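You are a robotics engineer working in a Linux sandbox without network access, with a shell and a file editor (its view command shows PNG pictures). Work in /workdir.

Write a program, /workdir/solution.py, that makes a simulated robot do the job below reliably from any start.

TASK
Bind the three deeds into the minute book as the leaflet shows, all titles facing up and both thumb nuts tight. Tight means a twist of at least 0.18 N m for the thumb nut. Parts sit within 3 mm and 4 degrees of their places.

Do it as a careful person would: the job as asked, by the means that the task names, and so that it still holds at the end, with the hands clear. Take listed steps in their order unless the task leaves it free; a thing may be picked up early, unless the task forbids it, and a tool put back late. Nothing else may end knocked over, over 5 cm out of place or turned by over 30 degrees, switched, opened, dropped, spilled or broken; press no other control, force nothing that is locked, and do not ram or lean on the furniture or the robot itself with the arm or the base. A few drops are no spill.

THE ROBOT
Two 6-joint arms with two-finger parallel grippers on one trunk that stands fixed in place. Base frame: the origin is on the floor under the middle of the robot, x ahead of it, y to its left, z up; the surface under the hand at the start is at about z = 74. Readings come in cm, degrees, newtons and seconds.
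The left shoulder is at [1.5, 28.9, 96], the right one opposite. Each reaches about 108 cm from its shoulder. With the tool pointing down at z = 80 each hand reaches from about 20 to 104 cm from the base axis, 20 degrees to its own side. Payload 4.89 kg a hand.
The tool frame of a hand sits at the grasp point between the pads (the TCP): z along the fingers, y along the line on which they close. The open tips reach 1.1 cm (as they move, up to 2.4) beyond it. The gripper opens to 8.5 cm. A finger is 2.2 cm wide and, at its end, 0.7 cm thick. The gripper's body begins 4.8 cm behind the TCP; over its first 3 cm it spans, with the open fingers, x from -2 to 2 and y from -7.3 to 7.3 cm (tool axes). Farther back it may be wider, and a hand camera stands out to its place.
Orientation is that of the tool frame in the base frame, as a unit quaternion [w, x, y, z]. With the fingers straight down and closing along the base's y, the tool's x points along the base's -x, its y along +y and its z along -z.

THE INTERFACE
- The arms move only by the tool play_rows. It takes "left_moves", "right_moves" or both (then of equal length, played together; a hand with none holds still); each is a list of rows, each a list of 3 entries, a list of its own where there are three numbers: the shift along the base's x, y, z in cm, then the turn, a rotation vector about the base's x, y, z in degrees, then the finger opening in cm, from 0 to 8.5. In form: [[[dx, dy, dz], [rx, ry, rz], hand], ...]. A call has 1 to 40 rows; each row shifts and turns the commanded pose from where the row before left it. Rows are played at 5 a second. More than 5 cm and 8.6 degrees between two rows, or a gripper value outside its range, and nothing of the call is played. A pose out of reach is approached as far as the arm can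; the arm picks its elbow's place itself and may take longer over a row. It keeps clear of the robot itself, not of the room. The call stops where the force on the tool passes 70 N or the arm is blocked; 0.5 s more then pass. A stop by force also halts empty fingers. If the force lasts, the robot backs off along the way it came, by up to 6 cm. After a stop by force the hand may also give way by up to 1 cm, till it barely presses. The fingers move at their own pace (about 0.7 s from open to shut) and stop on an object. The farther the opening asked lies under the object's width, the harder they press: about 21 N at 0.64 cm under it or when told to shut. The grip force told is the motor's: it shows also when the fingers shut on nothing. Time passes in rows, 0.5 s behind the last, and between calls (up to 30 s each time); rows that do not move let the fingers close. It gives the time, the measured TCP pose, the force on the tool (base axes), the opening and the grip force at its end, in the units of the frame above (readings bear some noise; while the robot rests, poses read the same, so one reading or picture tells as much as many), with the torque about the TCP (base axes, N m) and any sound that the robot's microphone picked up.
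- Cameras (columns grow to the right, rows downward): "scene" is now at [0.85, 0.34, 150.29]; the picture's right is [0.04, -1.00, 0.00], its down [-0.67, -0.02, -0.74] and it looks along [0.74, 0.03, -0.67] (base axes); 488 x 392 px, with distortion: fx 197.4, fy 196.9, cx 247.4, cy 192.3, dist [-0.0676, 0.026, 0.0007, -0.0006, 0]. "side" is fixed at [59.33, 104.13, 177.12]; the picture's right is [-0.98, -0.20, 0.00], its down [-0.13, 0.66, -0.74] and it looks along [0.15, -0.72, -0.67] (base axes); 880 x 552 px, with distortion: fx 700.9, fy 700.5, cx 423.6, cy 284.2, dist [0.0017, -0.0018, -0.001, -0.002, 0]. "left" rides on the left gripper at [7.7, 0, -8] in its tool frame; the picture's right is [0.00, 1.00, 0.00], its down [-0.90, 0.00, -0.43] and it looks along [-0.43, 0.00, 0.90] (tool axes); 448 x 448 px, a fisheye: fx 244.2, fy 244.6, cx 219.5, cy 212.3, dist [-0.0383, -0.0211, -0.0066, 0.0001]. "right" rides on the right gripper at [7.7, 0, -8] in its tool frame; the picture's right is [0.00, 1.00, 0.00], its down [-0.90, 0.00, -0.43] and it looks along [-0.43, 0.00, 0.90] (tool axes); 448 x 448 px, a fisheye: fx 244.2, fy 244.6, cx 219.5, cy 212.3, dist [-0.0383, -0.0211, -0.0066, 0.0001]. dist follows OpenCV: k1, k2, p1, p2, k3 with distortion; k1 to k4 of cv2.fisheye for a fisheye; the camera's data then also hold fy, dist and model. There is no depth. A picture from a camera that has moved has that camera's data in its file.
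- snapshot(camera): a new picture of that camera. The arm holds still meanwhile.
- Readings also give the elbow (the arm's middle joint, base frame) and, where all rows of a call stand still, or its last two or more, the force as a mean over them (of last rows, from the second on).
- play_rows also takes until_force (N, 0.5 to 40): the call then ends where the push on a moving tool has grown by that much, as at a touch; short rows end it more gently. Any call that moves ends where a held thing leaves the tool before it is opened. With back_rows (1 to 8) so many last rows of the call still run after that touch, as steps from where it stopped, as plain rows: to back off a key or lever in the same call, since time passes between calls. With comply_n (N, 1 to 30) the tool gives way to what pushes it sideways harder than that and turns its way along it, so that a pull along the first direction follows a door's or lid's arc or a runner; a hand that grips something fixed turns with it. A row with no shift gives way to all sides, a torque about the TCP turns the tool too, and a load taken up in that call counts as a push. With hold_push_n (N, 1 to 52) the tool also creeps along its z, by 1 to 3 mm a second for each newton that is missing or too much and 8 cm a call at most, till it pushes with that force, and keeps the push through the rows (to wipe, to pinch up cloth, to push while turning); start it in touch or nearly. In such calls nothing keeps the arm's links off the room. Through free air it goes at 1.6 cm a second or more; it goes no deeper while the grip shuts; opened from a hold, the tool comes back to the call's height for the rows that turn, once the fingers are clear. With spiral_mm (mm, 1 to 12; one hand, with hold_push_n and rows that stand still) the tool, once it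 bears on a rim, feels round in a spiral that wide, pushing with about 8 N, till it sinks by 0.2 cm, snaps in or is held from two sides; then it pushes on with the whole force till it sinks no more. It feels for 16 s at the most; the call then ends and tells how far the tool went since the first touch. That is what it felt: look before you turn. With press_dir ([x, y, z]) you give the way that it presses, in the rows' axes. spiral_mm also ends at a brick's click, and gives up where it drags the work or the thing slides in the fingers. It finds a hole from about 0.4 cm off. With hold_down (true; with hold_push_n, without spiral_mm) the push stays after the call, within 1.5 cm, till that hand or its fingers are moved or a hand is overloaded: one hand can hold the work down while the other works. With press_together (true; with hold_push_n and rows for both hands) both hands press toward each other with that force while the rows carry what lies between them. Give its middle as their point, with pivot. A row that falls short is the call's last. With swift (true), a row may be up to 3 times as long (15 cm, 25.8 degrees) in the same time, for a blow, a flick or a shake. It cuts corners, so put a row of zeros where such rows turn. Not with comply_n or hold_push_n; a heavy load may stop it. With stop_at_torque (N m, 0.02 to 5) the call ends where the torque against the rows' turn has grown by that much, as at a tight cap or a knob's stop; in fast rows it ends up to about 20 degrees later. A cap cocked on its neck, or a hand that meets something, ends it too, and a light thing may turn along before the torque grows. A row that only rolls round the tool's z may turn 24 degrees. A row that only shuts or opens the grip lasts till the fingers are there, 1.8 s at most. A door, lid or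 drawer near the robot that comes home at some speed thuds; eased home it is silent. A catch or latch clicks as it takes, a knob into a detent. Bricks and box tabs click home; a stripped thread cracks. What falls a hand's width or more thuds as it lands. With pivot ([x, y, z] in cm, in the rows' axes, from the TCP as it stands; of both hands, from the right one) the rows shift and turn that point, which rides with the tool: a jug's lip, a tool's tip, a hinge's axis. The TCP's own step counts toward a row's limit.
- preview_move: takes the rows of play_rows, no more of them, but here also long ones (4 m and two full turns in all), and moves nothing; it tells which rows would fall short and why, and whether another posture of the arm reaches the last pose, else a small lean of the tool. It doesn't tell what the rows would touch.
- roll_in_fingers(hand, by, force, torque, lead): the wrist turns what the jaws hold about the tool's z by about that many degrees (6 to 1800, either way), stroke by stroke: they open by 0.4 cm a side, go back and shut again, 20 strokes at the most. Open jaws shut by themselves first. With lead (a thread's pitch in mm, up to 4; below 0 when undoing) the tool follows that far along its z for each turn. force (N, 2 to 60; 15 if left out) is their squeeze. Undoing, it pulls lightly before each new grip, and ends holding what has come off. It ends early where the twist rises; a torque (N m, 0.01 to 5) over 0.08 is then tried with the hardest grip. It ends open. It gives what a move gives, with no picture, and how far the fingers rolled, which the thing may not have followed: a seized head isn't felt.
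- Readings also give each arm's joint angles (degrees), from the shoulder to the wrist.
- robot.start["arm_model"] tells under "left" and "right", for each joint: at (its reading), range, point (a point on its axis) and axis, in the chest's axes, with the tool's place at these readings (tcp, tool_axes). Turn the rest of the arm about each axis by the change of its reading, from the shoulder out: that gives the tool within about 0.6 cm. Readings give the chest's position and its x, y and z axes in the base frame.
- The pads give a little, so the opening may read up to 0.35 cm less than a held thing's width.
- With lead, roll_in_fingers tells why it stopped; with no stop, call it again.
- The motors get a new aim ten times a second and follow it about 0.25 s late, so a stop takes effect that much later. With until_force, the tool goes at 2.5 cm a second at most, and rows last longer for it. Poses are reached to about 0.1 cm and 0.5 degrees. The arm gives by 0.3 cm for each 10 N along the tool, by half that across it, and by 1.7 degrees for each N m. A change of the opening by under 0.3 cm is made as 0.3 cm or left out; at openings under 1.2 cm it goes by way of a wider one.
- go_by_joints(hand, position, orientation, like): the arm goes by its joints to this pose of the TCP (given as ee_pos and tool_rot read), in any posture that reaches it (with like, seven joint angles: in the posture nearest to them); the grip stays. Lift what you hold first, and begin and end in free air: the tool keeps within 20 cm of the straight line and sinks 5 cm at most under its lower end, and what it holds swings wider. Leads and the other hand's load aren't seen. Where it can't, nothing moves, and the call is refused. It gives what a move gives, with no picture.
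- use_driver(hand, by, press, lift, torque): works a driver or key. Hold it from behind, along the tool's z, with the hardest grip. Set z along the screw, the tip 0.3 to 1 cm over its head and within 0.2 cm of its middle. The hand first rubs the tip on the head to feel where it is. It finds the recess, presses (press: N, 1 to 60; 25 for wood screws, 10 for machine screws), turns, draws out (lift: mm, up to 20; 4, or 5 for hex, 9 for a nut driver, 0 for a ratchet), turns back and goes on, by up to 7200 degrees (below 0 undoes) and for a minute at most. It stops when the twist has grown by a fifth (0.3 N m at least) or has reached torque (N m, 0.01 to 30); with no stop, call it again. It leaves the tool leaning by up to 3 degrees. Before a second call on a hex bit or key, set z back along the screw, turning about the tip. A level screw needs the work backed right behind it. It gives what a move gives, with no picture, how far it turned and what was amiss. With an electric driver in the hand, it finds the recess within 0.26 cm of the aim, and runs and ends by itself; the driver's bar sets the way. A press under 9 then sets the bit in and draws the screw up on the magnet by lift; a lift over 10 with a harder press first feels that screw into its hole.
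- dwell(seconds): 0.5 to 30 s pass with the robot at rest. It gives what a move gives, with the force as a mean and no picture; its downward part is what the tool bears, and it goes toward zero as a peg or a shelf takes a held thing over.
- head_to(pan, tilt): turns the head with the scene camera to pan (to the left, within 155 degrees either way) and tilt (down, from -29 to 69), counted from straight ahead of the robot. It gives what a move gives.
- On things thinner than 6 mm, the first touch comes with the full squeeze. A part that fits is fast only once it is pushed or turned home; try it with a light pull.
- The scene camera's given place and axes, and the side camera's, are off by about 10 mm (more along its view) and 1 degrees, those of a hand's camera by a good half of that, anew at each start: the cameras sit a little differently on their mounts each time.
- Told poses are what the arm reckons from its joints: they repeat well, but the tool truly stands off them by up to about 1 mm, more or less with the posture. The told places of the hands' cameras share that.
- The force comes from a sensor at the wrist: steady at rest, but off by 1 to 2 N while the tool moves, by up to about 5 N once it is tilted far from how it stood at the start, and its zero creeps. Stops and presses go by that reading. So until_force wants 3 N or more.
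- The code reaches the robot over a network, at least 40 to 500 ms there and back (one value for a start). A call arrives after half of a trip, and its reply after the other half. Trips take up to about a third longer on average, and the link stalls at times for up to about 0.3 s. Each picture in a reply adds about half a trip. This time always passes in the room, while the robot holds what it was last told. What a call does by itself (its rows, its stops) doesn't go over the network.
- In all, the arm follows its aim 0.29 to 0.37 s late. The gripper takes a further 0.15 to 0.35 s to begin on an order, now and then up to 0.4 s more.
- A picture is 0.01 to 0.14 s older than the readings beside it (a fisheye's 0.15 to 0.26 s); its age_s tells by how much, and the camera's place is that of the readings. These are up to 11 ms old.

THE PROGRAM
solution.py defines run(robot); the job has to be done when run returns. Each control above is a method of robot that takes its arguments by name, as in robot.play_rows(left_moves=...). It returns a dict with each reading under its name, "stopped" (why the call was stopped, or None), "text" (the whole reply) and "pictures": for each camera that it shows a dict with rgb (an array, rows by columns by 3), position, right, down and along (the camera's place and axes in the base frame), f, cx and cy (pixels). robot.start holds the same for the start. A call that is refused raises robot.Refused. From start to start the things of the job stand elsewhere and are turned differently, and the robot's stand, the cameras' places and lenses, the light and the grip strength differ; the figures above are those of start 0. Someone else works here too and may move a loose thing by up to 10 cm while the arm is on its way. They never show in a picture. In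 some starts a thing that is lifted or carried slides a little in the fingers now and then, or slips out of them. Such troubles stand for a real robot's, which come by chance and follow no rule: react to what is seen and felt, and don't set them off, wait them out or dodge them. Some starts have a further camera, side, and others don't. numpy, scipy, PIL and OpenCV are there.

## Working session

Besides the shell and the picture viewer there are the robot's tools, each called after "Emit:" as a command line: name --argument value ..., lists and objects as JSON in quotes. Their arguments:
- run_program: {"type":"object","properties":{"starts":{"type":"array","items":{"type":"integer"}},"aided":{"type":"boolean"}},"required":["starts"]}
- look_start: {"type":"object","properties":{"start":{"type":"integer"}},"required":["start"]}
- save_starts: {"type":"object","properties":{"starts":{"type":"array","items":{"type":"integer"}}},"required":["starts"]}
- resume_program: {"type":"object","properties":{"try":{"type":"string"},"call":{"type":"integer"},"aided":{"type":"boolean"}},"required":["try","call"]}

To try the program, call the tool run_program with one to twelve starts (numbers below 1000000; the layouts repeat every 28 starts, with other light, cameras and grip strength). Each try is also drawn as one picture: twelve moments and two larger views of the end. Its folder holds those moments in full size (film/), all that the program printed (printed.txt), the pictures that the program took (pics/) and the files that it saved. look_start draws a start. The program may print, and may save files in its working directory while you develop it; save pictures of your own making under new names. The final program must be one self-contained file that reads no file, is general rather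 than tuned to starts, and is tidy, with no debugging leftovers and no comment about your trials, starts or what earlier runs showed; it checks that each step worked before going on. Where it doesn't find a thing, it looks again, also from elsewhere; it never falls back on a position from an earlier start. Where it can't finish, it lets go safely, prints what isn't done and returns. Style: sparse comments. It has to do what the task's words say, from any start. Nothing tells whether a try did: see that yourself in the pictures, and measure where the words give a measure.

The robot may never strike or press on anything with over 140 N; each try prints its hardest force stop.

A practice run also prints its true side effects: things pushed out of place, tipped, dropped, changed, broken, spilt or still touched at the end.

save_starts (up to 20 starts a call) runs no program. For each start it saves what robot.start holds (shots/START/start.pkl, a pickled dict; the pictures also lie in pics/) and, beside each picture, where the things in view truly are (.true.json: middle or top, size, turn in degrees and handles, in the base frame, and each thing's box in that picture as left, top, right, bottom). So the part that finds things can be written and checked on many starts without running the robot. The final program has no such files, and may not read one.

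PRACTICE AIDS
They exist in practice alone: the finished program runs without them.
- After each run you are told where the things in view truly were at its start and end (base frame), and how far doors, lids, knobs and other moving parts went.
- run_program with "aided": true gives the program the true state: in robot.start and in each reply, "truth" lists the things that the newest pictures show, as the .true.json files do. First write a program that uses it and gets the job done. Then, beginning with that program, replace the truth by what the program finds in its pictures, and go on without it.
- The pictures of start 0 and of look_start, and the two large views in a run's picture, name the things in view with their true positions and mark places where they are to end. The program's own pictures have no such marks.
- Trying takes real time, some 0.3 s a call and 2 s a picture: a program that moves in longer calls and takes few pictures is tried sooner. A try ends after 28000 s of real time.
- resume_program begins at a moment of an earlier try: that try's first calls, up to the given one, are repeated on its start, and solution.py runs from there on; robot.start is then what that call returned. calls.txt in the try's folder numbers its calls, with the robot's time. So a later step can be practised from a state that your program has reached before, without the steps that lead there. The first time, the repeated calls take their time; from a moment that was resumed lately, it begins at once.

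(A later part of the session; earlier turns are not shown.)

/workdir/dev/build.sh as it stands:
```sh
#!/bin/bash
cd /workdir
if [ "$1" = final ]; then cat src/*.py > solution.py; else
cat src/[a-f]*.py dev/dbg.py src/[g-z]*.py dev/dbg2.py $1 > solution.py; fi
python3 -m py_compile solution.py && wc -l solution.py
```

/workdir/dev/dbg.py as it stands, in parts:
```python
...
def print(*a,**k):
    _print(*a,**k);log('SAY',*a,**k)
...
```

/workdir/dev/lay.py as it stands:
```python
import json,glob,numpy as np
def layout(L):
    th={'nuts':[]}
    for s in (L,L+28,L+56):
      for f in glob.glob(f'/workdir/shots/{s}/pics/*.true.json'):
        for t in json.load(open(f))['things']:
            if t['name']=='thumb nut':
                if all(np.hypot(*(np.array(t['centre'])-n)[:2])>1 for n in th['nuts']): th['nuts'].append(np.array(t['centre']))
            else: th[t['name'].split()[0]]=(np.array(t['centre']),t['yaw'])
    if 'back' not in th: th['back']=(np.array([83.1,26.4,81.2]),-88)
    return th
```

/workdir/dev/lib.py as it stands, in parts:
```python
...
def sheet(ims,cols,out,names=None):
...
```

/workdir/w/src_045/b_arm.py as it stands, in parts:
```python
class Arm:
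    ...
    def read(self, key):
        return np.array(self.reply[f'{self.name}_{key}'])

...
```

View /workdir/w/a.png

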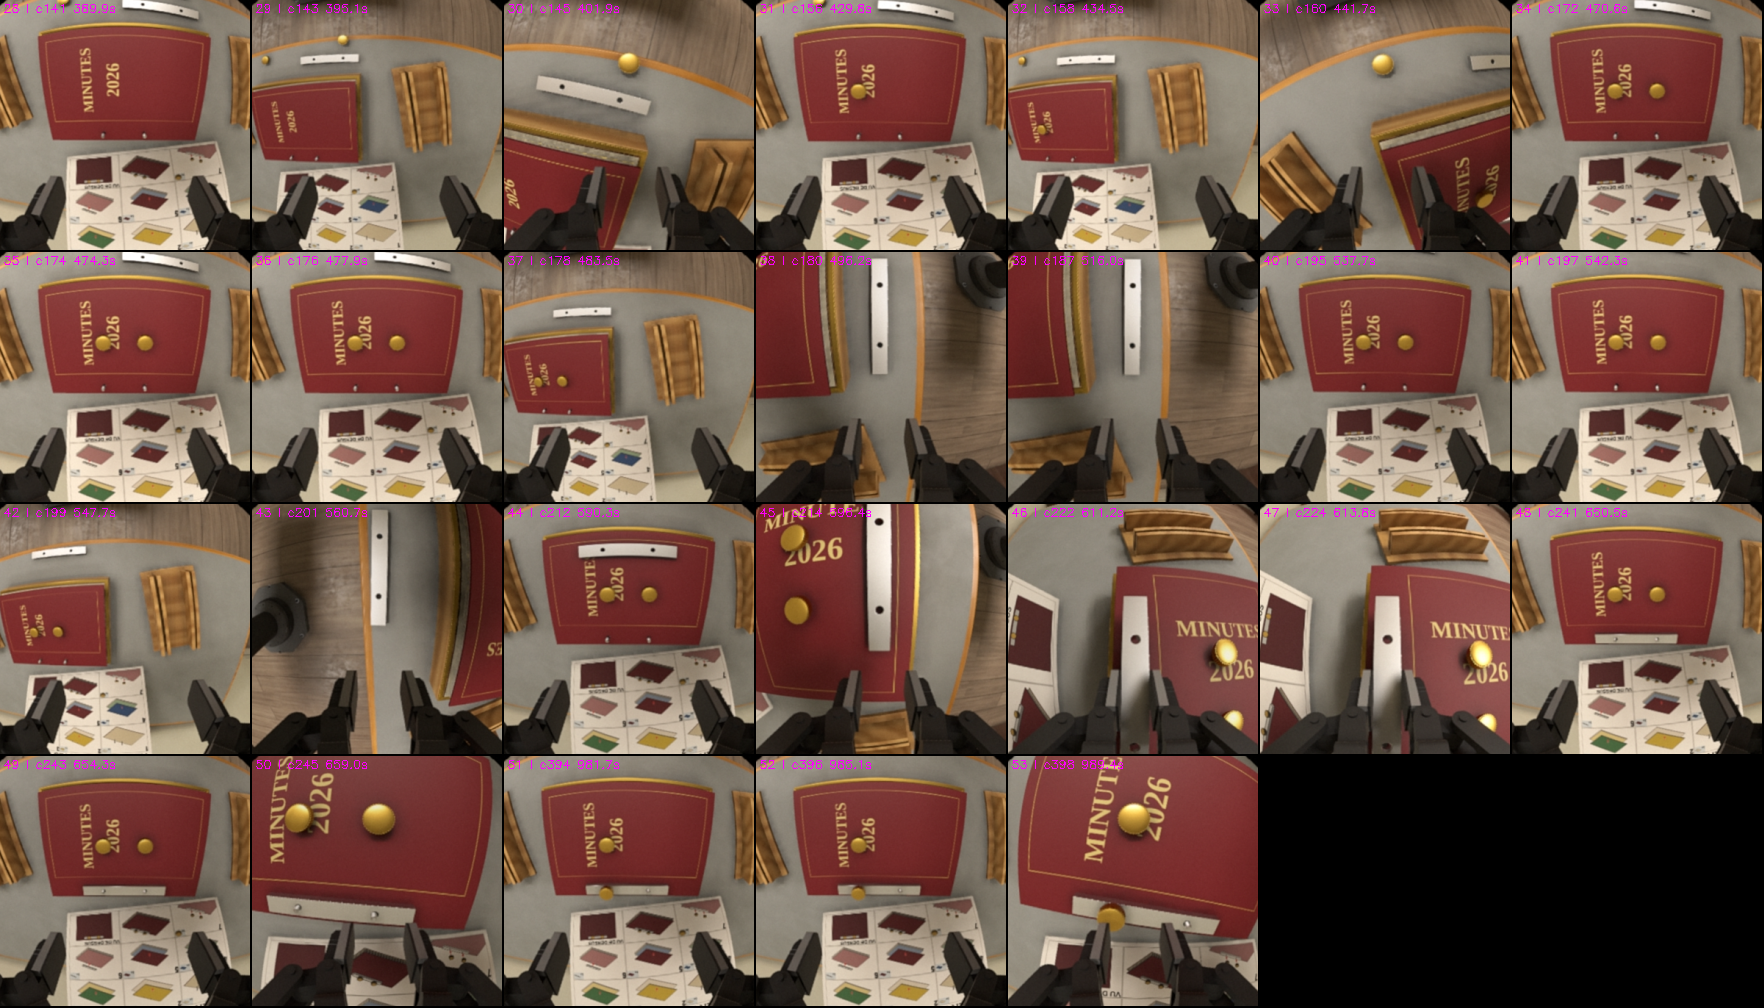

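Emit:
save_starts --starts '[500,501,502,503,504,505,506,507,508,509,510,511,512,513,514,515,516,517,518,519]'

```text
shots/500: start.pkl, pics/000_scene.true.json, pics/000_right.true.json, pics/000_left.true.json, pics/000_side.true.json
shots/501: start.pkl, pics/000_scene.true.json, pics/000_right.true.json, pics/000_left.true.json, pics/000_side.true.json
shots/502: start.pkl, pics/000_scene.true.json, pics/000_right.true.json, pics/000_left.true.json, pics/000_side.true.json
shots/503: start.pkl, pics/000_scene.true.json, pics/000_right.true.json, pics/000_left.true.json, pics/000_side.true.json
shots/504: start.pkl, pics/000_scene.true.json, pics/000_right.true.json, pics/000_left.true.json, pics/000_side.true.json
shots/505: start.pkl, pics/000_scene.true.json, pics/000_right.true.json, pics/000_left.true.json, pics/000_side.true.json
shots/506: start.pkl, pics/000_scene.true.json, pics/000_right.true.json, pics/000_left.true.json, pics/000_side.true.json
shots/507: start.pkl, pics/000_scene.true.json, pics/000_right.true.json, pics/000_left.true.json, pics/000_side.true.json
shots/508: start.pkl, pics/000_scene.true.json, pics/000_right.true.json, pics/000_left.true.json, pics/000_side.true.json
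shots/509: start.pkl, pics/000_scene.true.json, pics/000_right.true.json, pics/000_left.true.json, pics/000_side.true.json
shots/510: start.pkl, pics/000_scene.true.json, pics/000_right.true.json, pics/000_left.true.json, pics/000_side.true.json
shots/511: start.pkl, pics/000_scene.true.json, pics/000_right.true.json, pics/000_left.true.json, pics/000_side.true.json
shots/512: start.pkl, pics/000_scene.true.json, pics/000_right.true.json, pics/000_left.true.json, pics/000_side.true.json
shots/513: start.pkl, pics/000_scene.true.json, pics/000_right.true.json, pics/000_left.true.json, pics/000_side.true.json
shots/514: start.pkl, pics/000_scene.true.json, pics/000_right.true.json, pics/000_left.true.json, pics/000_side.true.json
shots/515: start.pkl, pics/000_scene.true.json, pics/000_right.true.json, pics/000_left.true.json, pics/000_side.true.json
shots/516: start.pkl, pics/000_scene.true.json, pics/000_right.true.json, pics/000_left.true.json, pics/000_side.true.json
shots/517: start.pkl, pics/000_scene.true.json, pics/000_right.true.json, pics/000_left.true.json, pics/000_side.true.json
shots/518: start.pkl, pics/000_scene.true.json, pics/000_right.true.json, pics/000_left.true.json, pics/000_side.true.json
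shots/519: start.pkl, pics/000_scene.true.json, pics/000_right.true.json, pics/000_left.true.json, pics/000_side.true.json
```

Emit:
save_starts --starts '[520,521,522,523,524,525,526,527,528,529,530,531,532,533,534,535,536,537,538,539]'

```text
shots/520: start.pkl, pics/000_scene.true.json, pics/000_right.true.json, pics/000_left.true.json, pics/000_side.true.json
shots/521: start.pkl, pics/000_scene.true.json, pics/000_right.true.json, pics/000_left.true.json, pics/000_side.true.json
shots/522: start.pkl, pics/000_scene.true.json, pics/000_right.true.json, pics/000_left.true.json, pics/000_side.true.json
shots/523: start.pkl, pics/000_scene.true.json, pics/000_right.true.json, pics/000_left.true.json, pics/000_side.true.json
shots/524: start.pkl, pics/000_scene.true.json, pics/000_right.true.json, pics/000_left.true.json, pics/000_side.true.json
shots/525: start.pkl, pics/000_scene.true.json, pics/000_right.true.json, pics/000_left.true.json, pics/000_side.true.json
shots/526: start.pkl, pics/000_scene.true.json, pics/000_right.true.json, pics/000_left.true.json, pics/000_side.true.json
shots/527: start.pkl, pics/000_scene.true.json, pics/000_right.true.json, pics/000_left.true.json, pics/000_side.true.json
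shots/528: start.pkl, pics/000_scene.true.json, pics/000_right.true.json, pics/000_left.true.json, pics/000_side.true.json
shots/529: start.pkl, pics/000_scene.true.json, pics/000_right.true.json, pics/000_left.true.json, pics/000_side.true.json
shots/530: start.pkl, pics/000_scene.true.json, pics/000_right.true.json, pics/000_left.true.json, pics/000_side.true.json
shots/531: start.pkl, pics/000_scene.true.json, pics/000_right.true.json, pics/000_left.true.json, pics/000_side.true.json
shots/532: start.pkl, pics/000_scene.true.json, pics/000_right.true.json, pics/000_left.true.json, pics/000_side.true.json
shots/533: start.pkl, pics/000_scene.true.json, pics/000_right.true.json, pics/000_left.true.json, pics/000_side.true.json
shots/534: start.pkl, pics/000_scene.true.json, pics/000_right.true.json, pics/000_left.true.json, pics/000_side.true.json
shots/535: start.pkl, pics/000_scene.true.json, pics/000_right.true.json, pics/000_left.true.json, pics/000_side.true.json
shots/536: start.pkl, pics/000_scene.true.json, pics/000_right.true.json, pics/000_left.true.json, pics/000_side.true.json
shots/537: start.pkl, pics/000_scene.true.json, pics/000_right.true.json, pics/000_left.true.json, pics/000_side.true.json
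shots/538: start.pkl, pics/000_scene.true.json, pics/000_right.true.json, pics/000_left.true.json, pics/000_side.true.json
shots/539: start.pkl, pics/000_scene.true.json, pics/000_right.true.json, pics/000_left.true.json, pics/000_side.true.json
```

Emit:
save_starts --starts '[540,541,542,543,544,545,546,547,548,549,550,551,552,553,554,555,556,557,558,559]'

```text
shots/540: start.pkl, pics/000_scene.true.json, pics/000_right.true.json, pics/000_left.true.json, pics/000_side.true.json
shots/541: start.pkl, pics/000_scene.true.json, pics/000_right.true.json, pics/000_left.true.json, pics/000_side.true.json
shots/542: start.pkl, pics/000_scene.true.json, pics/000_right.true.json, pics/000_left.true.json, pics/000_side.true.json
shots/543: start.pkl, pics/000_scene.true.json, pics/000_right.true.json, pics/000_left.true.json, pics/000_side.true.json
shots/544: start.pkl, pics/000_scene.true.json, pics/000_right.true.json, pics/000_left.true.json, pics/000_side.true.json
shots/545: start.pkl, pics/000_scene.true.json, pics/000_right.true.json, pics/000_left.true.json, pics/000_side.true.json
shots/546: start.pkl, pics/000_scene.true.json, pics/000_right.true.json, pics/000_left.true.json, pics/000_side.true.json
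shots/547: start.pkl, pics/000_scene.true.json, pics/000_right.true.json, pics/000_left.true.json, pics/000_side.true.json
shots/548: start.pkl, pics/000_scene.true.json, pics/000_right.true.json, pics/000_left.true.json, pics/000_side.true.json
shots/549: start.pkl, pics/000_scene.true.json, pics/000_right.true.json, pics/000_left.true.json, pics/000_side.true.json
shots/550: start.pkl, pics/000_scene.true.json, pics/000_right.true.json, pics/000_left.true.json, pics/000_side.true.json
shots/551: start.pkl, pics/000_scene.true.json, pics/000_right.true.json, pics/000_left.true.json, pics/000_side.true.json
shots/552: start.pkl, pics/000_scene.true.json, pics/000_right.true.json, pics/000_left.true.json, pics/000_side.true.json
shots/553: start.pkl, pics/000_scene.true.json, pics/000_right.true.json, pics/000_left.true.json, pics/000_side.true.json
shots/554: start.pkl, pics/000_scene.true.json, pics/000_right.true.json, pics/000_left.true.json, pics/000_side.true.json
shots/555: start.pkl, pics/000_scene.true.json, pics/000_right.true.json, pics/000_left.true.json, pics/000_side.true.json
shots/556: start.pkl, pics/000_scene.true.json, pics/000_right.true.json, pics/000_left.true.json, pics/000_side.true.json
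shots/557: start.pkl, pics/000_scene.true.json, pics/000_right.true.json, pics/000_left.true.json, pics/000_side.true.json
shots/558: start.pkl, pics/000_scene.true.json, pics/000_right.true.json, pics/000_left.true.json, pics/000_side.true.json
shots/559: start.pkl, pics/000_scene.true.json, pics/000_right.true.json, pics/000_left.true.json, pics/000_side.true.json
```

```bash
cd /workdir && cat > dev/t38.py <<'E'
exec(open('dev/lib.py').read())
import os
done={int(r.split('start')[1]) for r in glob.glob('runs/0[34]*')}
Ss=[s for s in sorted(map(int,os.listdir('shots'))) if s not in done];print(len(Ss))
ims=[]
for s in Ss:
    im=cv2.imread(f'shots/{s}/pics/000_left.png')[:,:,::-1];ims.append(cv2.resize(im[110:350,64:384],(144,108),interpolation=cv2.INTER_AREA))
sheet(ims,12,'w/a.png',list(map(str,Ss)))
E
python3 dev/t38.py
```

```text
106
```

View /workdir/w/a.png

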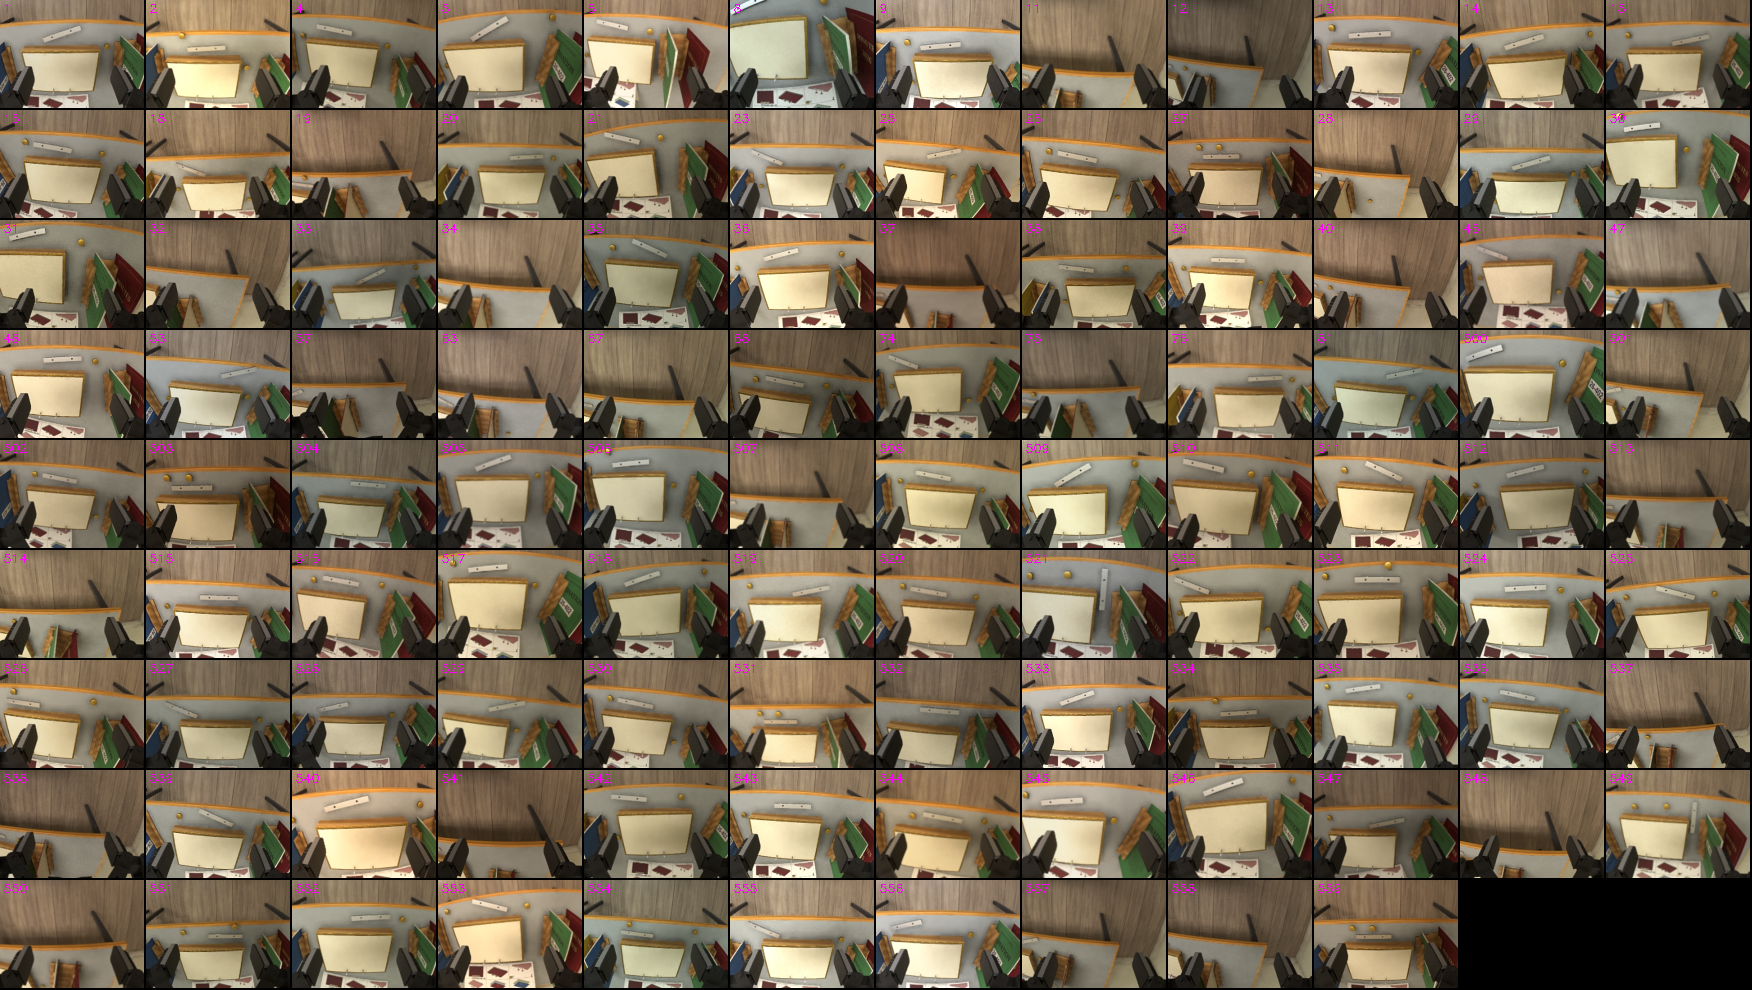

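```bash
cd /workdir && python3 dev/fake.py 16 > w/f3.txt 2>&1; tail -2 w/f3.txt; dev/build.sh dev/audit2.py
```

```text
The deeds are bound and both nuts are tight.
t 926 calls 508 pics 48 []
1312 solution.py
```

Emit:
run_program --starts '[408,411,540,531,544,503,37,541,81,12,39,549]' --aided true

```text
start 408: the program ran to its end; ended at 1339 s after 650 calls; force stops 0; side effects: none; picture: runs/049_start408/film.png
truly, at the start (base frame, cm): yellow punched deed middle [88.0, -20.3, 85.5], turned 20.0 degrees; green punched deed middle [93.6, 44.3, 85.5], turned 167.0 degrees; blue punched deed middle [84.9, -11.8, 85.5], turned 20.0 degrees; red book cover middle [95.5, 53.1, 86.0], turned 167.0 degrees; clamp bar middle [72.7, 13.8, 74.5], turned -101.0 degrees; thumb nut middle [75.5, 34.7, 74.8], turned 161.0 degrees; thumb nut middle [70.0, 2.4, 74.8], turned -180.0 degrees; deed holder middle [86.5, -16.1, 77.0], turned -70.0 degrees
truly, at the end (base frame, cm): yellow punched deed middle [89.4, 17.2, 79.7], turned -94.0 degrees; green punched deed middle [89.4, 17.2, 80.3], turned -94.0 degrees; blue punched deed middle [89.4, 17.3, 80.9], turned -94.0 degrees; red book cover middle [89.4, 17.3, 81.4], turned -94.0 degrees; clamp bar middle [98.6, 16.7, 82.1], turned -94.0 degrees; thumb nut middle [98.8, 20.6, 83.4], turned 139.0 degrees; thumb nut middle [98.3, 12.6, 83.4], turned 112.0 degrees; back board middle [89.4, 17.2, 81.2], turned -94.0 degrees; leaflet middle [119.8, 3.2, 87.3], turned -106.0 degrees; deed holder middle [94.6, 48.8, 77.0], turned -102.0 degrees; deed holder middle [86.4, -16.1, 77.0], turned -70.0 degrees
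The deeds are bound and both nuts are tight.
END [('yellow', [89.5, 17.2, 79.7]), ('green ', [89.4, 17.2, 80.3]), ('blue p', [89.5, 17.3, 80.9]), ('red bo', [89.5, 17.2, 81.4]), ('clamp ', [98.7, 16.6, 82.1])]
AUDIT -4 [('undone', -61)] [-41]0.07 0.05 0.03 [-32]0.04 0.04 0.05 [-23]0.06 0.06 0.10 [-15]0.13 0.20 0.21 [-9]0.26 0.20 0.12 [-9]0.17 0.11 0.16 [-8]0.23 0.29 0.38 [-2]0.41 0.38 0.29 [1]0.30
AUDIT 4 [('undone', -38)] [-35]0.03 0.05 0.05 [-26]0.02 0.05 0.06 [-18]0.06 0.13 0.21 [-13]0.21 0.26 0.33 [-7]0.33 0.42 0.33 [-3]0.27 0.30 0.36 [-2]0.36 0.36 0.37 [-2]0.38 0.19 0.24 [-1]0.31 0.15

start 411: the program ran to its end; ended at 1912 s after 879 calls; force stops 0; side effects: none; picture: runs/049_start411/film.png
truly, at the start (base frame, cm): yellow punched deed middle [84.5, -11.0, 85.5], turned 15.0 degrees; green punched deed middle [79.9, 55.9, 85.5], turned -165.0 degrees; blue punched deed middle [82.1, -2.3, 85.5], turned 15.0 degrees; red book cover middle [77.6, 64.6, 86.0], turned -165.0 degrees; clamp bar middle [66.4, 33.4, 74.5], turned 90.0 degrees; thumb nut middle [61.4, 37.3, 74.8], turned -175.0 degrees; thumb nut middle [64.5, 13.3, 74.8], turned 42.0 degrees
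truly, at the end (base frame, cm): yellow punched deed middle [83.0, 26.5, 79.7], turned -88.0 degrees; green punched deed middle [83.0, 26.6, 80.3], turned -88.0 degrees; blue punched deed middle [83.0, 26.6, 80.9], turned -88.0 degrees; red book cover middle [83.0, 26.6, 81.4], turned -88.0 degrees; clamp bar middle [92.2, 26.9, 82.1], turned -88.0 degrees; thumb nut middle [92.1, 30.8, 83.4], turned 154.0 degrees; thumb nut middle [92.4, 22.8, 83.4], turned 33.0 degrees; back board middle [83.0, 26.5, 81.2], turned -88.0 degrees; leaflet middle [111.0, 34.1, 87.3], turned -80.0 degrees; deed holder middle [78.8, 60.2, 77.0], turned -75.0 degrees; deed holder middle [83.3, -6.6, 77.0], turned -75.0 degrees
The deeds are bound and both nuts are tight.
END [('yellow', [83.1, 26.5, 79.7]), ('green ', [83.1, 26.6, 80.3]), ('blue p', [83.1, 26.6, 80.9]), ('red bo', [83.1, 26.6, 81.4]), ('clamp ', [92.3, 26.9, 82.1])]
AUDIT -4 [('undone', -59)] [-42]0.06 0.06 0.09 [-33]0.03 0.06 0.03 [-24]0.07 0.06 0.02 [-15]0.06 0.15 0.14 [-12]0.11 0.12 0.11 [-12]0.07 0.10 0.14 [-9]0.17 0.23 0.25 [-6]0.15 0.18 0.23 [-6]0.21 0.20
AUDIT 4 [('undone', -2)] [-2]0.22 0.19 0.17 [-1]0.11 0.16 0.09 [-1]0.06 0.07 0.05 [-1]0.13 0.16 0.28 [-1]0.16 0.18 0.16 [0]0.21

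start 540: the program ran to its end; ended at 780 s after 355 calls; force stops 0; side effects: none; picture: runs/049_start540/film.png
truly, at the start (base frame, cm): yellow punched deed middle [86.4, -8.4, 85.5], turned 4.0 degrees; green punched deed middle [80.1, 55.3, 85.5], turned -161.0 degrees; blue punched deed middle [85.8, 0.6, 85.5], turned 4.0 degrees; red book cover middle [77.2, 63.9, 86.0], turned -161.0 degrees; clamp bar middle [61.4, 23.4, 74.5], turned -76.0 degrees; thumb nut middle [61.0, 50.8, 74.8], turned 14.0 degrees; thumb nut middle [67.9, -0.7, 74.8], turned -16.0 degrees; back board middle [79.0, 29.4, 81.2], turned -87.0 degrees
truly, at the end (base frame, cm): yellow punched deed middle [79.1, 29.3, 79.7], turned -87.0 degrees; green punched deed middle [79.1, 29.3, 80.3], turned -87.0 degrees; blue punched deed middle [79.2, 29.3, 80.9], turned -87.0 degrees; red book cover middle [79.2, 29.3, 81.4], turned -87.0 degrees; clamp bar middle [88.3, 29.8, 82.1], turned -87.0 degrees; thumb nut middle [79.3, 26.0, 82.4], turned -16.0 degrees; thumb nut middle [85.6, 26.5, 82.4], turned 101.0 degrees; back board middle [79.2, 29.3, 81.2], turned -87.0 degrees; leaflet middle [109.4, 39.9, 87.3], turned -80.0 degrees; deed holder middle [78.6, 59.6, 77.0], turned -71.0 degrees; deed holder middle [86.1, -3.9, 77.0], turned -86.0 degrees
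the left arm did not get through (stopped in row 6 (left hand): the held thing left the tool; the commanded pose is now the measured one); trying again
the thumb nut is not on its post; trying again
the thumb nut is not on its post; trying again
the thumb nut is not on its post; trying again
the thumb nut is not on its post; no more tries
Not done: screw on the right nut, screw on the left nut, tighten both nuts evenly, clear the hands
END [('yellow', [79.1, 29.3, 79.7]), ('green ', [79.1, 29.3, 80.3]), ('blue p', [79.2, 29.3, 80.9]), ('red bo', [79.2, 29.3, 81.4]), ('clamp ', [88.3, 29.8, 82.1])]
audit failed TypeError("'<' not supported between instances of 'NoneType' and 'int'")
audit failed TypeError("'NoneType' object is not subscriptable")

start 531: the program ran to its end; ended at 1246 s after 745 calls; force stops 0; side effects: none; picture: runs/049_start531/film.png
truly, at the start (base frame, cm): yellow punched deed middle [93.6, -24.4, 85.5], turned 13.0 degrees; green punched deed middle [83.3, 37.3, 85.5], turned -168.0 degrees; blue punched deed middle [91.5, -15.6, 85.5], turned 13.0 degrees; red book cover middle [81.3, 46.0, 86.0], turned -168.0 degrees; clamp bar middle [71.6, 12.5, 74.5], turned -89.0 degrees; thumb nut middle [67.3, 12.1, 74.8], turned -91.0 degrees; thumb nut middle [67.3, 3.2, 74.8], turned -59.0 degrees
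truly, at the end (base frame, cm): yellow punched deed middle [86.7, 14.1, 79.7], turned -89.0 degrees; green punched deed middle [86.6, 14.1, 80.3], turned -89.0 degrees; blue punched deed middle [86.6, 14.1, 80.9], turned -89.0 degrees; red book cover middle [86.7, 14.2, 81.4], turned -89.0 degrees; clamp bar middle [95.8, 14.2, 82.1], turned -89.0 degrees; thumb nut middle [95.7, 18.3, 83.4], turned -133.0 degrees; thumb nut middle [95.9, 10.3, 83.4], turned -76.0 degrees; back board middle [86.6, 14.1, 81.2], turned -89.0 degrees; leaflet middle [119.5, 12.9, 87.3], turned -89.0 degrees; deed holder middle [82.3, 41.6, 77.0], turned -78.0 degrees; deed holder middle [92.5, -20.0, 77.0], turned -77.0 degrees
the left arm did not get through (stopped in row 6 (left hand): the held thing left the tool; the commanded pose is now the measured one); trying again
The deeds are bound and both nuts are tight.
END [('yellow', [86.7, 14.2, 79.7]), ('green ', [86.7, 14.1, 80.3]), ('blue p', [86.6, 14.1, 80.9]), ('red bo', [86.7, 14.2, 81.4]), ('clamp ', [95.9, 14.2, 82.1])]
AUDIT -4 [('undone', -94)] [-40]0.03 0.01 0.02 [-31]0.00 0.02 0.01 [-22]0.08 0.10 0.19 [-14]0.13 0.24 0.32 [-8]0.33 0.32 0.36 [-6]0.32 0.19 0.08 [-6]0.18 0.13 0.12 [-6]0.11 0.19 0.25 [-4]0.35 0.29 0.28
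AUDIT 4 [('undone', -42)] [-39]0.01 -0.00 -0.02 [-30]0.01 0.05 0.05 [-21]0.05 0.14 0.13 [-14]0.13 0.17 0.22 [-9]0.24 0.38 0.17 [-4]0.24 0.29 0.27 [-4]0.30 0.38 0.30 [-3]0.28 0.21 0.08 [-3]0.09 0.16 0.22

start 544: the program ran to its end; ended at 1128 s after 694 calls; force stops 0; side effects: none; picture: runs/049_start544/film.png
truly, at the start (base frame, cm): yellow punched deed middle [73.9, -33.2, 85.5], turned -14.0 degrees; green punched deed middle [85.5, 30.0, 85.5], turned 171.0 degrees; blue punched deed middle [76.1, -24.4, 85.5], turned -14.0 degrees; red book cover middle [86.9, 38.9, 86.0], turned 171.0 degrees; clamp bar middle [67.4, 8.2, 74.5], turned 78.0 degrees; thumb nut middle [69.3, 25.8, 74.8], turned 93.0 degrees; thumb nut middle [66.5, -4.3, 74.8], turned 148.0 degrees; deed holder middle [75.0, -28.8, 77.0], turned -104.0 degrees; back board middle [84.2, 1.9, 81.2], turned -97.0 degrees
truly, at the end (base frame, cm): yellow punched deed middle [84.2, 1.9, 79.7], turned -97.0 degrees; green punched deed middle [84.2, 1.8, 80.3], turned -97.0 degrees; blue punched deed middle [84.2, 1.8, 80.9], turned -97.0 degrees; red book cover middle [84.2, 2.0, 81.4], turned -97.0 degrees; clamp bar middle [93.4, 0.8, 82.1], turned 83.0 degrees; thumb nut middle [92.8, -3.2, 83.4], turned 58.0 degrees; thumb nut middle [93.8, 4.7, 83.4], turned 130.0 degrees; back board middle [84.2, 1.9, 81.2], turned -97.0 degrees; leaflet middle [116.4, 6.6, 87.3], turned -112.0 degrees; deed holder middle [86.2, 34.6, 77.0], turned -98.0 degrees; deed holder middle [75.0, -28.8, 77.0], turned -104.0 degrees
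The deeds are bound and both nuts are tight.
END [('yellow', [84.2, 2.0, 79.7]), ('green ', [84.2, 1.9, 80.3]), ('blue p', [84.2, 1.9, 80.9]), ('red bo', [84.2, 2.0, 81.4]), ('clamp ', [93.4, 0.9, 82.1])]
AUDIT -4 [('undone', -72)] [-42]0.04 0.04 0.05 [-33]0.04 0.04 0.02 [-24]-0.03 0.04 0.08 [-15]0.08 0.23 0.22 [-8]0.28 0.19 0.16 [-7]0.08 0.10 0.13 [-7]0.20 0.26 0.28 [-5]0.26 0.25 0.33 [-4]0.30 0.34 0.39
AUDIT 4 [('undone', -38)] [-35]0.05 0.06 0.01 [-26]0.07 0.05 0.13 [-19]0.17 0.13 0.19 [-14]0.25 0.19 0.30 [-8]0.31 0.43 0.44 [-3]0.31 0.29 0.28 [-3]0.34 0.34 0.31 [-2]0.31 0.21 0.19 [-2]0.16 0.17

start 503: the program ran to its end; ended at 1068 s after 607 calls; force stops 0; side effects: none; picture: runs/049_start503/film.png
truly, at the start (base frame, cm): yellow punched deed middle [93.6, -24.4, 85.5], turned 13.0 degrees; green punched deed middle [83.3, 37.3, 85.5], turned -168.0 degrees; blue punched deed middle [91.5, -15.6, 85.5], turned 13.0 degrees; red book cover middle [81.3, 46.0, 86.0], turned -168.0 degrees; clamp bar middle [71.6, 12.5, 74.5], turned -89.0 degrees; thumb nut middle [67.3, 12.1, 74.8], turned -91.0 degrees; thumb nut middle [67.3, 3.2, 74.8], turned -59.0 degrees; back board middle [86.7, 14.2, 81.2], turned -89.0 degrees; deed holder middle [82.3, 41.6, 77.0], turned -78.0 degrees
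truly, at the end (base frame, cm): yellow punched deed middle [86.7, 14.2, 79.7], turned -90.0 degrees; green punched deed middle [86.8, 14.2, 80.3], turned -90.0 degrees; blue punched deed middle [86.7, 14.2, 80.9], turned -90.0 degrees; red book cover middle [86.8, 14.2, 81.4], turned -90.0 degrees; clamp bar middle [95.9, 14.2, 82.1], turned -90.0 degrees; thumb nut middle [95.9, 10.2, 83.4], turned -135.0 degrees; thumb nut middle [95.9, 18.2, 83.4], turned -81.0 degrees; back board middle [86.7, 14.2, 81.2], turned -90.0 degrees; leaflet middle [119.5, 12.9, 87.3], turned -89.0 degrees; deed holder middle [82.3, 41.7, 77.0], turned -78.0 degrees; deed holder middle [92.5, -20.0, 77.0], turned -77.0 degrees
the left arm did not get through (stopped in row 6 (left hand): the held thing left the tool; the commanded pose is now the measured one); trying again
The deeds are bound and both nuts are tight.
END [('yellow', [86.7, 14.2, 79.7]), ('green ', [86.8, 14.2, 80.3]), ('blue p', [86.7, 14.2, 80.9]), ('red bo', [86.8, 14.2, 81.4]), ('clamp ', [95.9, 14.2, 82.1])]
AUDIT -4 [('undone', -77)] [-40]0.06 0.04 0.06 [-31]0.09 0.08 0.08 [-22]0.13 0.18 0.20 [-14]0.25 0.32 0.38 [-6]0.45 0.44 0.44 [-3]0.45 0.42 0.43 [-2]0.44 0.49 0.39 [1]0.34
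AUDIT 4 [('undone', -79)] [-41]0.06 0.05 0.07 [-31]0.06 0.07 0.08 [-22]0.08 0.11 0.18 [-14]0.19 0.22 0.29 [-5]0.32 0.37 0.44 [1]0.49

start 37: the program ran to its end; ended at 648 s after 275 calls; force stops 0; side effects: none; picture: runs/049_start37/film.png
truly, at the start (base frame, cm): yellow punched deed middle [77.5, -14.2, 85.5], turned -16.0 degrees; green punched deed middle [91.5, 54.7, 85.5], turned 165.0 degrees; blue punched deed middle [80.0, -5.6, 85.5], turned -16.0 degrees; red book cover middle [93.9, 63.4, 86.0], turned 165.0 degrees; clamp bar middle [68.5, 19.9, 74.5], turned 95.0 degrees; thumb nut middle [66.7, 6.6, 74.8], turned 17.0 degrees; thumb nut middle [88.6, 4.4, 74.8], turned 20.0 degrees; deed holder middle [78.8, -9.9, 77.0], turned -106.0 degrees
truly, at the end (base frame, cm): yellow punched deed middle [84.2, 25.2, 79.7], turned -91.0 degrees; green punched deed middle [84.0, 25.2, 80.3], turned -91.0 degrees; blue punched deed middle [84.0, 25.1, 80.9], turned -91.0 degrees; red book cover middle [84.0, 25.1, 81.4], turned -91.0 degrees; clamp bar middle [70.2, 13.8, 74.5], turned 91.0 degrees; thumb nut middle [84.1, 28.6, 82.4], turned 16.0 degrees; thumb nut middle [84.1, 21.6, 82.4], turned 110.0 degrees; back board middle [84.1, 25.1, 81.2], turned -91.0 degrees; leaflet middle [112.7, 20.2, 87.3], turned -98.0 degrees
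the left arm did not get through (stopped in row 6 (left hand): the held thing left the tool; the commanded pose is now the measured one); trying again
the left arm did not get through (stopped in row 5 (left hand): the held thing left the tool; the commanded pose is now the measured one); trying again
the left arm did not get through (stopped in row 4 (left hand): the held thing left the tool; the commanded pose is now the measured one); trying again
the clamp bar cannot be dragged clear; trying again
the clamp bar cannot be dragged clear; trying again
the clamp bar cannot be dragged clear; trying again
the clamp bar cannot be dragged clear; no more tries
Not done: fit the clamp bar, screw on the right nut, screw on the left nut, tighten both nuts evenly, clear the hands
END [('yellow', [84.2, 25.2, 79.7]), ('green ', [84.0, 25.2, 80.3]), ('blue p', [84.0, 25.1, 80.9]), ('red bo', [84.0, 25.1, 81.4]), ('clamp ', [70.2, 13.8, 74.5])]
audit failed TypeError("'NoneType' object is not subscriptable")
audit failed TypeError("'NoneType' object is not subscriptable")

start 541: the program ran to its end; ended at 1117 s after 611 calls; force stops 0; side effects: none; picture: runs/049_start541/film.png
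truly, at the start (base frame, cm): yellow punched deed middle [77.5, -14.2, 85.5], turned -16.0 degrees; green punched deed middle [91.5, 54.7, 85.5], turned 165.0 degrees; blue punched deed middle [80.0, -5.6, 85.5], turned -16.0 degrees; red book cover middle [93.9, 63.4, 86.0], turned 165.0 degrees; clamp bar middle [68.5, 19.9, 74.5], turned 95.0 degrees; thumb nut middle [66.7, 6.6, 74.8], turned 17.0 degrees; thumb nut middle [88.6, 4.4, 74.8], turned 20.0 degrees; deed holder middle [78.8, -9.9, 77.0], turned -106.0 degrees
truly, at the end (base frame, cm): yellow punched deed middle [84.0, 25.0, 79.7], turned -92.0 degrees; green punched deed middle [84.1, 25.0, 80.3], turned -92.0 degrees; blue punched deed middle [84.0, 25.0, 80.9], turned -92.0 degrees; red book cover middle [84.0, 25.0, 81.4], turned -91.0 degrees; clamp bar middle [93.3, 24.8, 82.1], turned 88.0 degrees; thumb nut middle [93.2, 20.8, 83.4], turned 9.0 degrees; thumb nut middle [93.4, 28.8, 83.4], turned -75.0 degrees; back board middle [84.1, 25.0, 81.2], turned -91.0 degrees; leaflet middle [112.7, 20.2, 87.3], turned -98.0 degrees; deed holder middle [92.7, 59.2, 77.0], turned -105.0 degrees; deed holder middle [78.7, -9.9, 77.0], turned -106.0 degrees
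the right arm did not get through (stopped in row 6 (right hand): the held thing left the tool; the commanded pose is now the measured one); trying again
The deeds are bound and both nuts are tight.
END [('yellow', [84.0, 25.0, 79.7]), ('green ', [84.1, 25.0, 80.3]), ('blue p', [84.0, 25.0, 80.9]), ('red bo', [84.0, 25.0, 81.4]), ('clamp ', [93.3, 24.8, 82.1])]
AUDIT -4 [('undone', -80)] [-41]0.02 0.02 0.16 [-32]0.09 0.06 0.09 [-23]0.02 0.10 0.12 [-14]0.18 0.21 0.21 [-6]0.30 0.35 0.31 [-1]0.37 0.35 0.46 [0]0.40
AUDIT 4 [('undone', -79)] [-40]0.03 -0.03 0.02 [-31]-0.00 0.08 0.08 [-22]-0.00 -0.05 0.19 [-14]0.16 0.22 0.34 [-5]0.33 0.39 0.38 [-1]0.35 0.37 0.25 [0]0.36

start 81: the program ran to its end; ended at 1750 s after 1026 calls; force stops 0; side effects: none; picture: runs/049_start81/film.png
truly, at the start (base frame, cm): yellow punched deed middle [84.5, -37.2, 85.5], turned 17.0 degrees; green punched deed middle [85.6, 30.5, 85.5], turned 164.0 degrees; blue punched deed middle [81.9, -28.5, 85.5], turned 17.0 degrees; red book cover middle [88.0, 39.1, 86.0], turned 164.0 degrees; clamp bar middle [66.3, 17.6, 74.5], turned 102.0 degrees; thumb nut middle [79.2, 22.7, 74.8], turned -27.0 degrees; thumb nut middle [80.5, -17.4, 74.8], turned -160.0 degrees; deed holder middle [83.2, -32.9, 77.0], turned -73.0 degrees; back board middle [83.5, 1.6, 81.2], turned -96.0 degrees
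truly, at the end (base frame, cm): yellow punched deed middle [83.5, 1.6, 79.7], turned -96.0 degrees; green punched deed middle [83.5, 1.7, 80.3], turned -96.0 degrees; red book cover middle [83.5, 1.6, 81.4], turned -96.0 degrees; clamp bar middle [92.6, 0.8, 82.1], turned 85.0 degrees; thumb nut middle [93.0, 4.7, 83.4], turned 40.0 degrees; thumb nut middle [92.2, -3.3, 83.4], turned 160.0 degrees; back board middle [83.4, 1.7, 81.2], turned -96.0 degrees; leaflet middle [115.5, 6.0, 87.3], turned -81.0 degrees; deed holder middle [86.8, 34.8, 77.0], turned -106.0 degrees; deed holder middle [83.2, -32.9, 77.0], turned -73.0 degrees
The deeds are bound and both nuts are tight.
END [('yellow', [83.6, 1.5, 79.7]), ('green ', [83.6, 1.6, 80.3]), ('blue p', [83.6, 1.5, 80.9]), ('red bo', [83.6, 1.5, 81.4]), ('clamp ', [92.6, 0.6, 82.1])]
AUDIT -4 [('undone', -49)] [-41]0.07 0.06 0.04 [-33]0.04 0.05 0.08 [-24]0.09 0.03 0.08 [-15]0.05 0.12 0.10 [-11]0.09 0.09 0.09 [-8]0.17 0.11 0.15 [-6]0.21 0.24 0.25 [-3]0.25 0.10 0.17 [-3]0.20 0.16 0.12
AUDIT 4 [('undone', -3)] [-3]0.32 0.30 0.28 [-2]0.14 0.22 0.19 [-2]0.08 0.18 0.17 [-2]0.20 0.07 0.05 [-2]0.09 0.09 0.15 [-2]0.10 0.19 0.14 [-1]0.10 0.18 0.14 [-1]0.25 0.11 0.25 [-1]0.09 0.14 0.11

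start 12: the program ran to its end; ended at 1588 s after 879 calls; force stops 0; side effects: none; picture: runs/049_start12/film.png
truly, at the start (base frame, cm): yellow punched deed middle [73.9, -33.2, 85.5], turned -14.0 degrees; green punched deed middle [85.5, 30.0, 85.5], turned 171.0 degrees; blue punched deed middle [76.1, -24.4, 85.5], turned -14.0 degrees; red book cover middle [86.9, 38.9, 86.0], turned 171.0 degrees; clamp bar middle [67.4, 8.2, 74.5], turned 78.0 degrees; thumb nut middle [69.3, 25.8, 74.8], turned 93.0 degrees; thumb nut middle [66.5, -4.3, 74.8], turned 148.0 degrees; deed holder middle [75.0, -28.8, 77.0], turned -104.0 degrees
truly, at the end (base frame, cm): yellow punched deed middle [84.1, 2.0, 79.7], turned -97.0 degrees; green punched deed middle [84.2, 1.9, 80.3], turned -97.0 degrees; blue punched deed middle [84.2, 1.9, 80.9], turned -97.0 degrees; red book cover middle [84.1, 2.0, 81.4], turned -97.0 degrees; clamp bar middle [93.2, 0.8, 82.1], turned 83.0 degrees; thumb nut middle [92.8, -3.1, 83.4], turned 63.0 degrees; thumb nut middle [93.8, 4.8, 83.4], turned -80.0 degrees; back board middle [84.1, 2.0, 81.2], turned -97.0 degrees; leaflet middle [116.4, 6.6, 87.3], turned -112.0 degrees; deed holder middle [86.2, 34.5, 77.0], turned -98.0 degrees; deed holder middle [75.0, -28.8, 77.0], turned -104.0 degrees
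the left arm did not get through (stopped in row 2 (left hand): the held thing left the tool; the commanded pose is now the measured one); trying again
the left arm did not get through (stopped in row 1 (left hand): the held thing left the tool; the commanded pose is now the measured one); trying again
the left arm did not get through (stopped in row 6 (left hand): the held thing left the tool; the commanded pose is now the measured one); trying again
The deeds are bound and both nuts are tight.
END [('yellow', [84.2, 1.9, 79.7]), ('green ', [84.3, 1.9, 80.3]), ('blue p', [84.3, 1.9, 80.9]), ('red bo', [84.1, 2.0, 81.4]), ('clamp ', [93.3, 0.7, 82.1])]
AUDIT -4 [('undone', -74)] [-40]0.01 0.04 0.04 [-31]0.02 0.04 0.04 [-22]0.03 0.07 0.12 [-13]0.15 0.19 0.12 [-11]0.11 0.08 0.14 [-11]0.11 0.13 0.13 [-9]0.19 0.19 0.17 [-7]0.20 0.23 0.30 [-5]0.23 0.20 0.20
AUDIT 4 [('undone', -36)] [-33]0.04 0.07 0.01 [-24]0.04 0.07 0.12 [-15]0.19 0.19 0.19 [-10]0.22 0.24 0.26 [-8]0.25 0.31 0.27 [-7]0.23 0.29 0.27 [-6]0.25 0.20 0.09 [-6]0.10 0.09 0.16 [-6]0.23 0.25 0.27

start 39: the program ran to its end; ended at 1134 s after 687 calls; force stops 0; side effects: none; picture: runs/049_start39/film.png
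truly, at the start (base frame, cm): yellow punched deed middle [85.4, -25.3, 85.5], turned 7.0 degrees; green punched deed middle [90.5, 40.6, 85.5], turned 172.0 degrees; blue punched deed middle [84.2, -16.3, 85.5], turned 7.0 degrees; red book cover middle [91.8, 49.5, 86.0], turned 172.0 degrees; clamp bar middle [71.1, 17.0, 74.5], turned -92.0 degrees; thumb nut middle [83.5, 33.9, 74.8], turned 72.0 degrees; thumb nut middle [75.5, -7.3, 74.8], turned 3.0 degrees; deed holder middle [84.8, -20.8, 77.0], turned -83.0 degrees; back board middle [87.2, 13.1, 81.2], turned -93.0 degrees
truly, at the end (base frame, cm): yellow punched deed middle [87.2, 13.0, 79.7], turned -94.0 degrees; green punched deed middle [87.2, 13.0, 80.3], turned -94.0 degrees; blue punched deed middle [87.2, 12.8, 80.9], turned -93.0 degrees; red book cover middle [87.3, 13.1, 81.4], turned -94.0 degrees; clamp bar middle [96.5, 12.4, 82.1], turned -93.0 degrees; thumb nut middle [96.7, 16.5, 83.4], turned -50.0 degrees; thumb nut middle [96.2, 8.5, 83.4], turned 59.0 degrees; back board middle [87.2, 13.0, 81.2], turned -94.0 degrees; leaflet middle [118.7, 10.1, 87.3], turned -79.0 degrees; deed holder middle [91.2, 45.1, 77.0], turned -98.0 degrees; deed holder middle [84.8, -20.8, 77.0], turned -83.0 degrees
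The deeds are bound and both nuts are tight.
END [('yellow', [87.2, 13.0, 79.7]), ('green ', [87.2, 13.0, 80.3]), ('blue p', [87.2, 12.9, 80.9]), ('red bo', [87.3, 13.2, 81.4]), ('clamp ', [96.4, 12.5, 82.1])]
AUDIT -4 [('undone', -77)] [-42]-0.01 0.02 -0.01 [-32]-0.02 0.01 0.01 [-24]0.03 0.00 0.08 [-15]0.13 0.18 0.23 [-6]0.32 0.37 0.31 [-4]0.22 0.29 0.22 [-3]0.15 0.17 0.22 [-3]0.18 0.26 0.26 [-3]0.21 0.29 0.39
AUDIT 4 [('undone', -56)] [-42]0.03 0.05 0.06 [-33]0.06 0.05 0.06 [-24]0.12 0.09 0.16 [-17]0.15 0.15 0.23 [-13]0.27 0.32 0.29 [-7]0.38 0.41 0.32 [-3]0.36 0.28 0.27 [-3]0.32 0.35 0.31 [-2]0.24 0.15 0.08

start 549: the program ran to its end; ended at 1324 s after 725 calls; force stops 0; side effects: none; picture: runs/049_start549/film.png
truly, at the start (base frame, cm): yellow punched deed middle [88.9, -33.8, 85.5], turned 6.0 degrees; green punched deed middle [84.6, 30.2, 85.5], turned -177.0 degrees; blue punched deed middle [87.9, -24.9, 85.5], turned 6.0 degrees; red book cover middle [84.1, 39.2, 86.0], turned -177.0 degrees; clamp bar middle [72.4, 23.4, 74.5], turned 179.0 degrees; thumb nut middle [66.0, -4.2, 74.8], turned -107.0 degrees; thumb nut middle [66.4, 11.0, 74.8], turned 140.0 degrees; back board middle [82.5, 3.8, 81.2], turned -94.0 degrees
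truly, at the end (base frame, cm): yellow punched deed middle [82.5, 3.8, 79.7], turned -94.0 degrees; green punched deed middle [82.5, 3.8, 80.3], turned -94.0 degrees; red book cover middle [82.5, 3.8, 81.4], turned -94.0 degrees; clamp bar middle [91.7, 3.0, 82.1], turned 86.0 degrees; thumb nut middle [91.3, -0.9, 83.4], turned -146.0 degrees; thumb nut middle [91.9, 7.0, 83.4], turned 123.0 degrees; back board middle [82.4, 3.8, 81.2], turned -95.0 degrees; leaflet middle [110.8, 8.6, 87.3], turned -96.0 degrees; deed holder middle [84.3, 34.7, 77.0], turned -87.0 degrees; deed holder middle [88.4, -29.3, 77.0], turned -84.0 degrees
the left arm did not get through (stopped in row 2 (left hand): the held thing left the tool; the commanded pose is now the measured one); trying again
The deeds are bound and both nuts are tight.
END [('yellow', [82.5, 3.9, 79.7]), ('green ', [82.5, 3.9, 80.3]), ('blue p', [82.5, 3.9, 80.9]), ('red bo', [82.5, 3.9, 81.4]), ('clamp ', [91.7, 3.2, 82.1])]
AUDIT -4 [('undone', -79)] [-41]0.05 0.08 0.03 [-33]0.03 0.02 0.06 [-24]0.04 0.07 0.13 [-15]0.17 0.27 0.26 [-8]0.29 0.33 0.41 [-4]0.37 0.37 0.37 [-4]0.40 0.46 0.44 [-1]0.42 0.36 0.24 [-1]0.19 0.17 0.19
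AUDIT 4 [('undone', -49)] [-42]0.07 0.03 0.02 [-33]0.09 0.05 0.05 [-24]0.07 0.11 0.12 [-18]0.11 0.14 0.21 [-13]0.27 0.30 0.32 [-8]0.37 0.30 0.35 [-6]0.37 0.41 0.37 [-4]0.46 0.42 0.36 [-3]0.27 0.21
```

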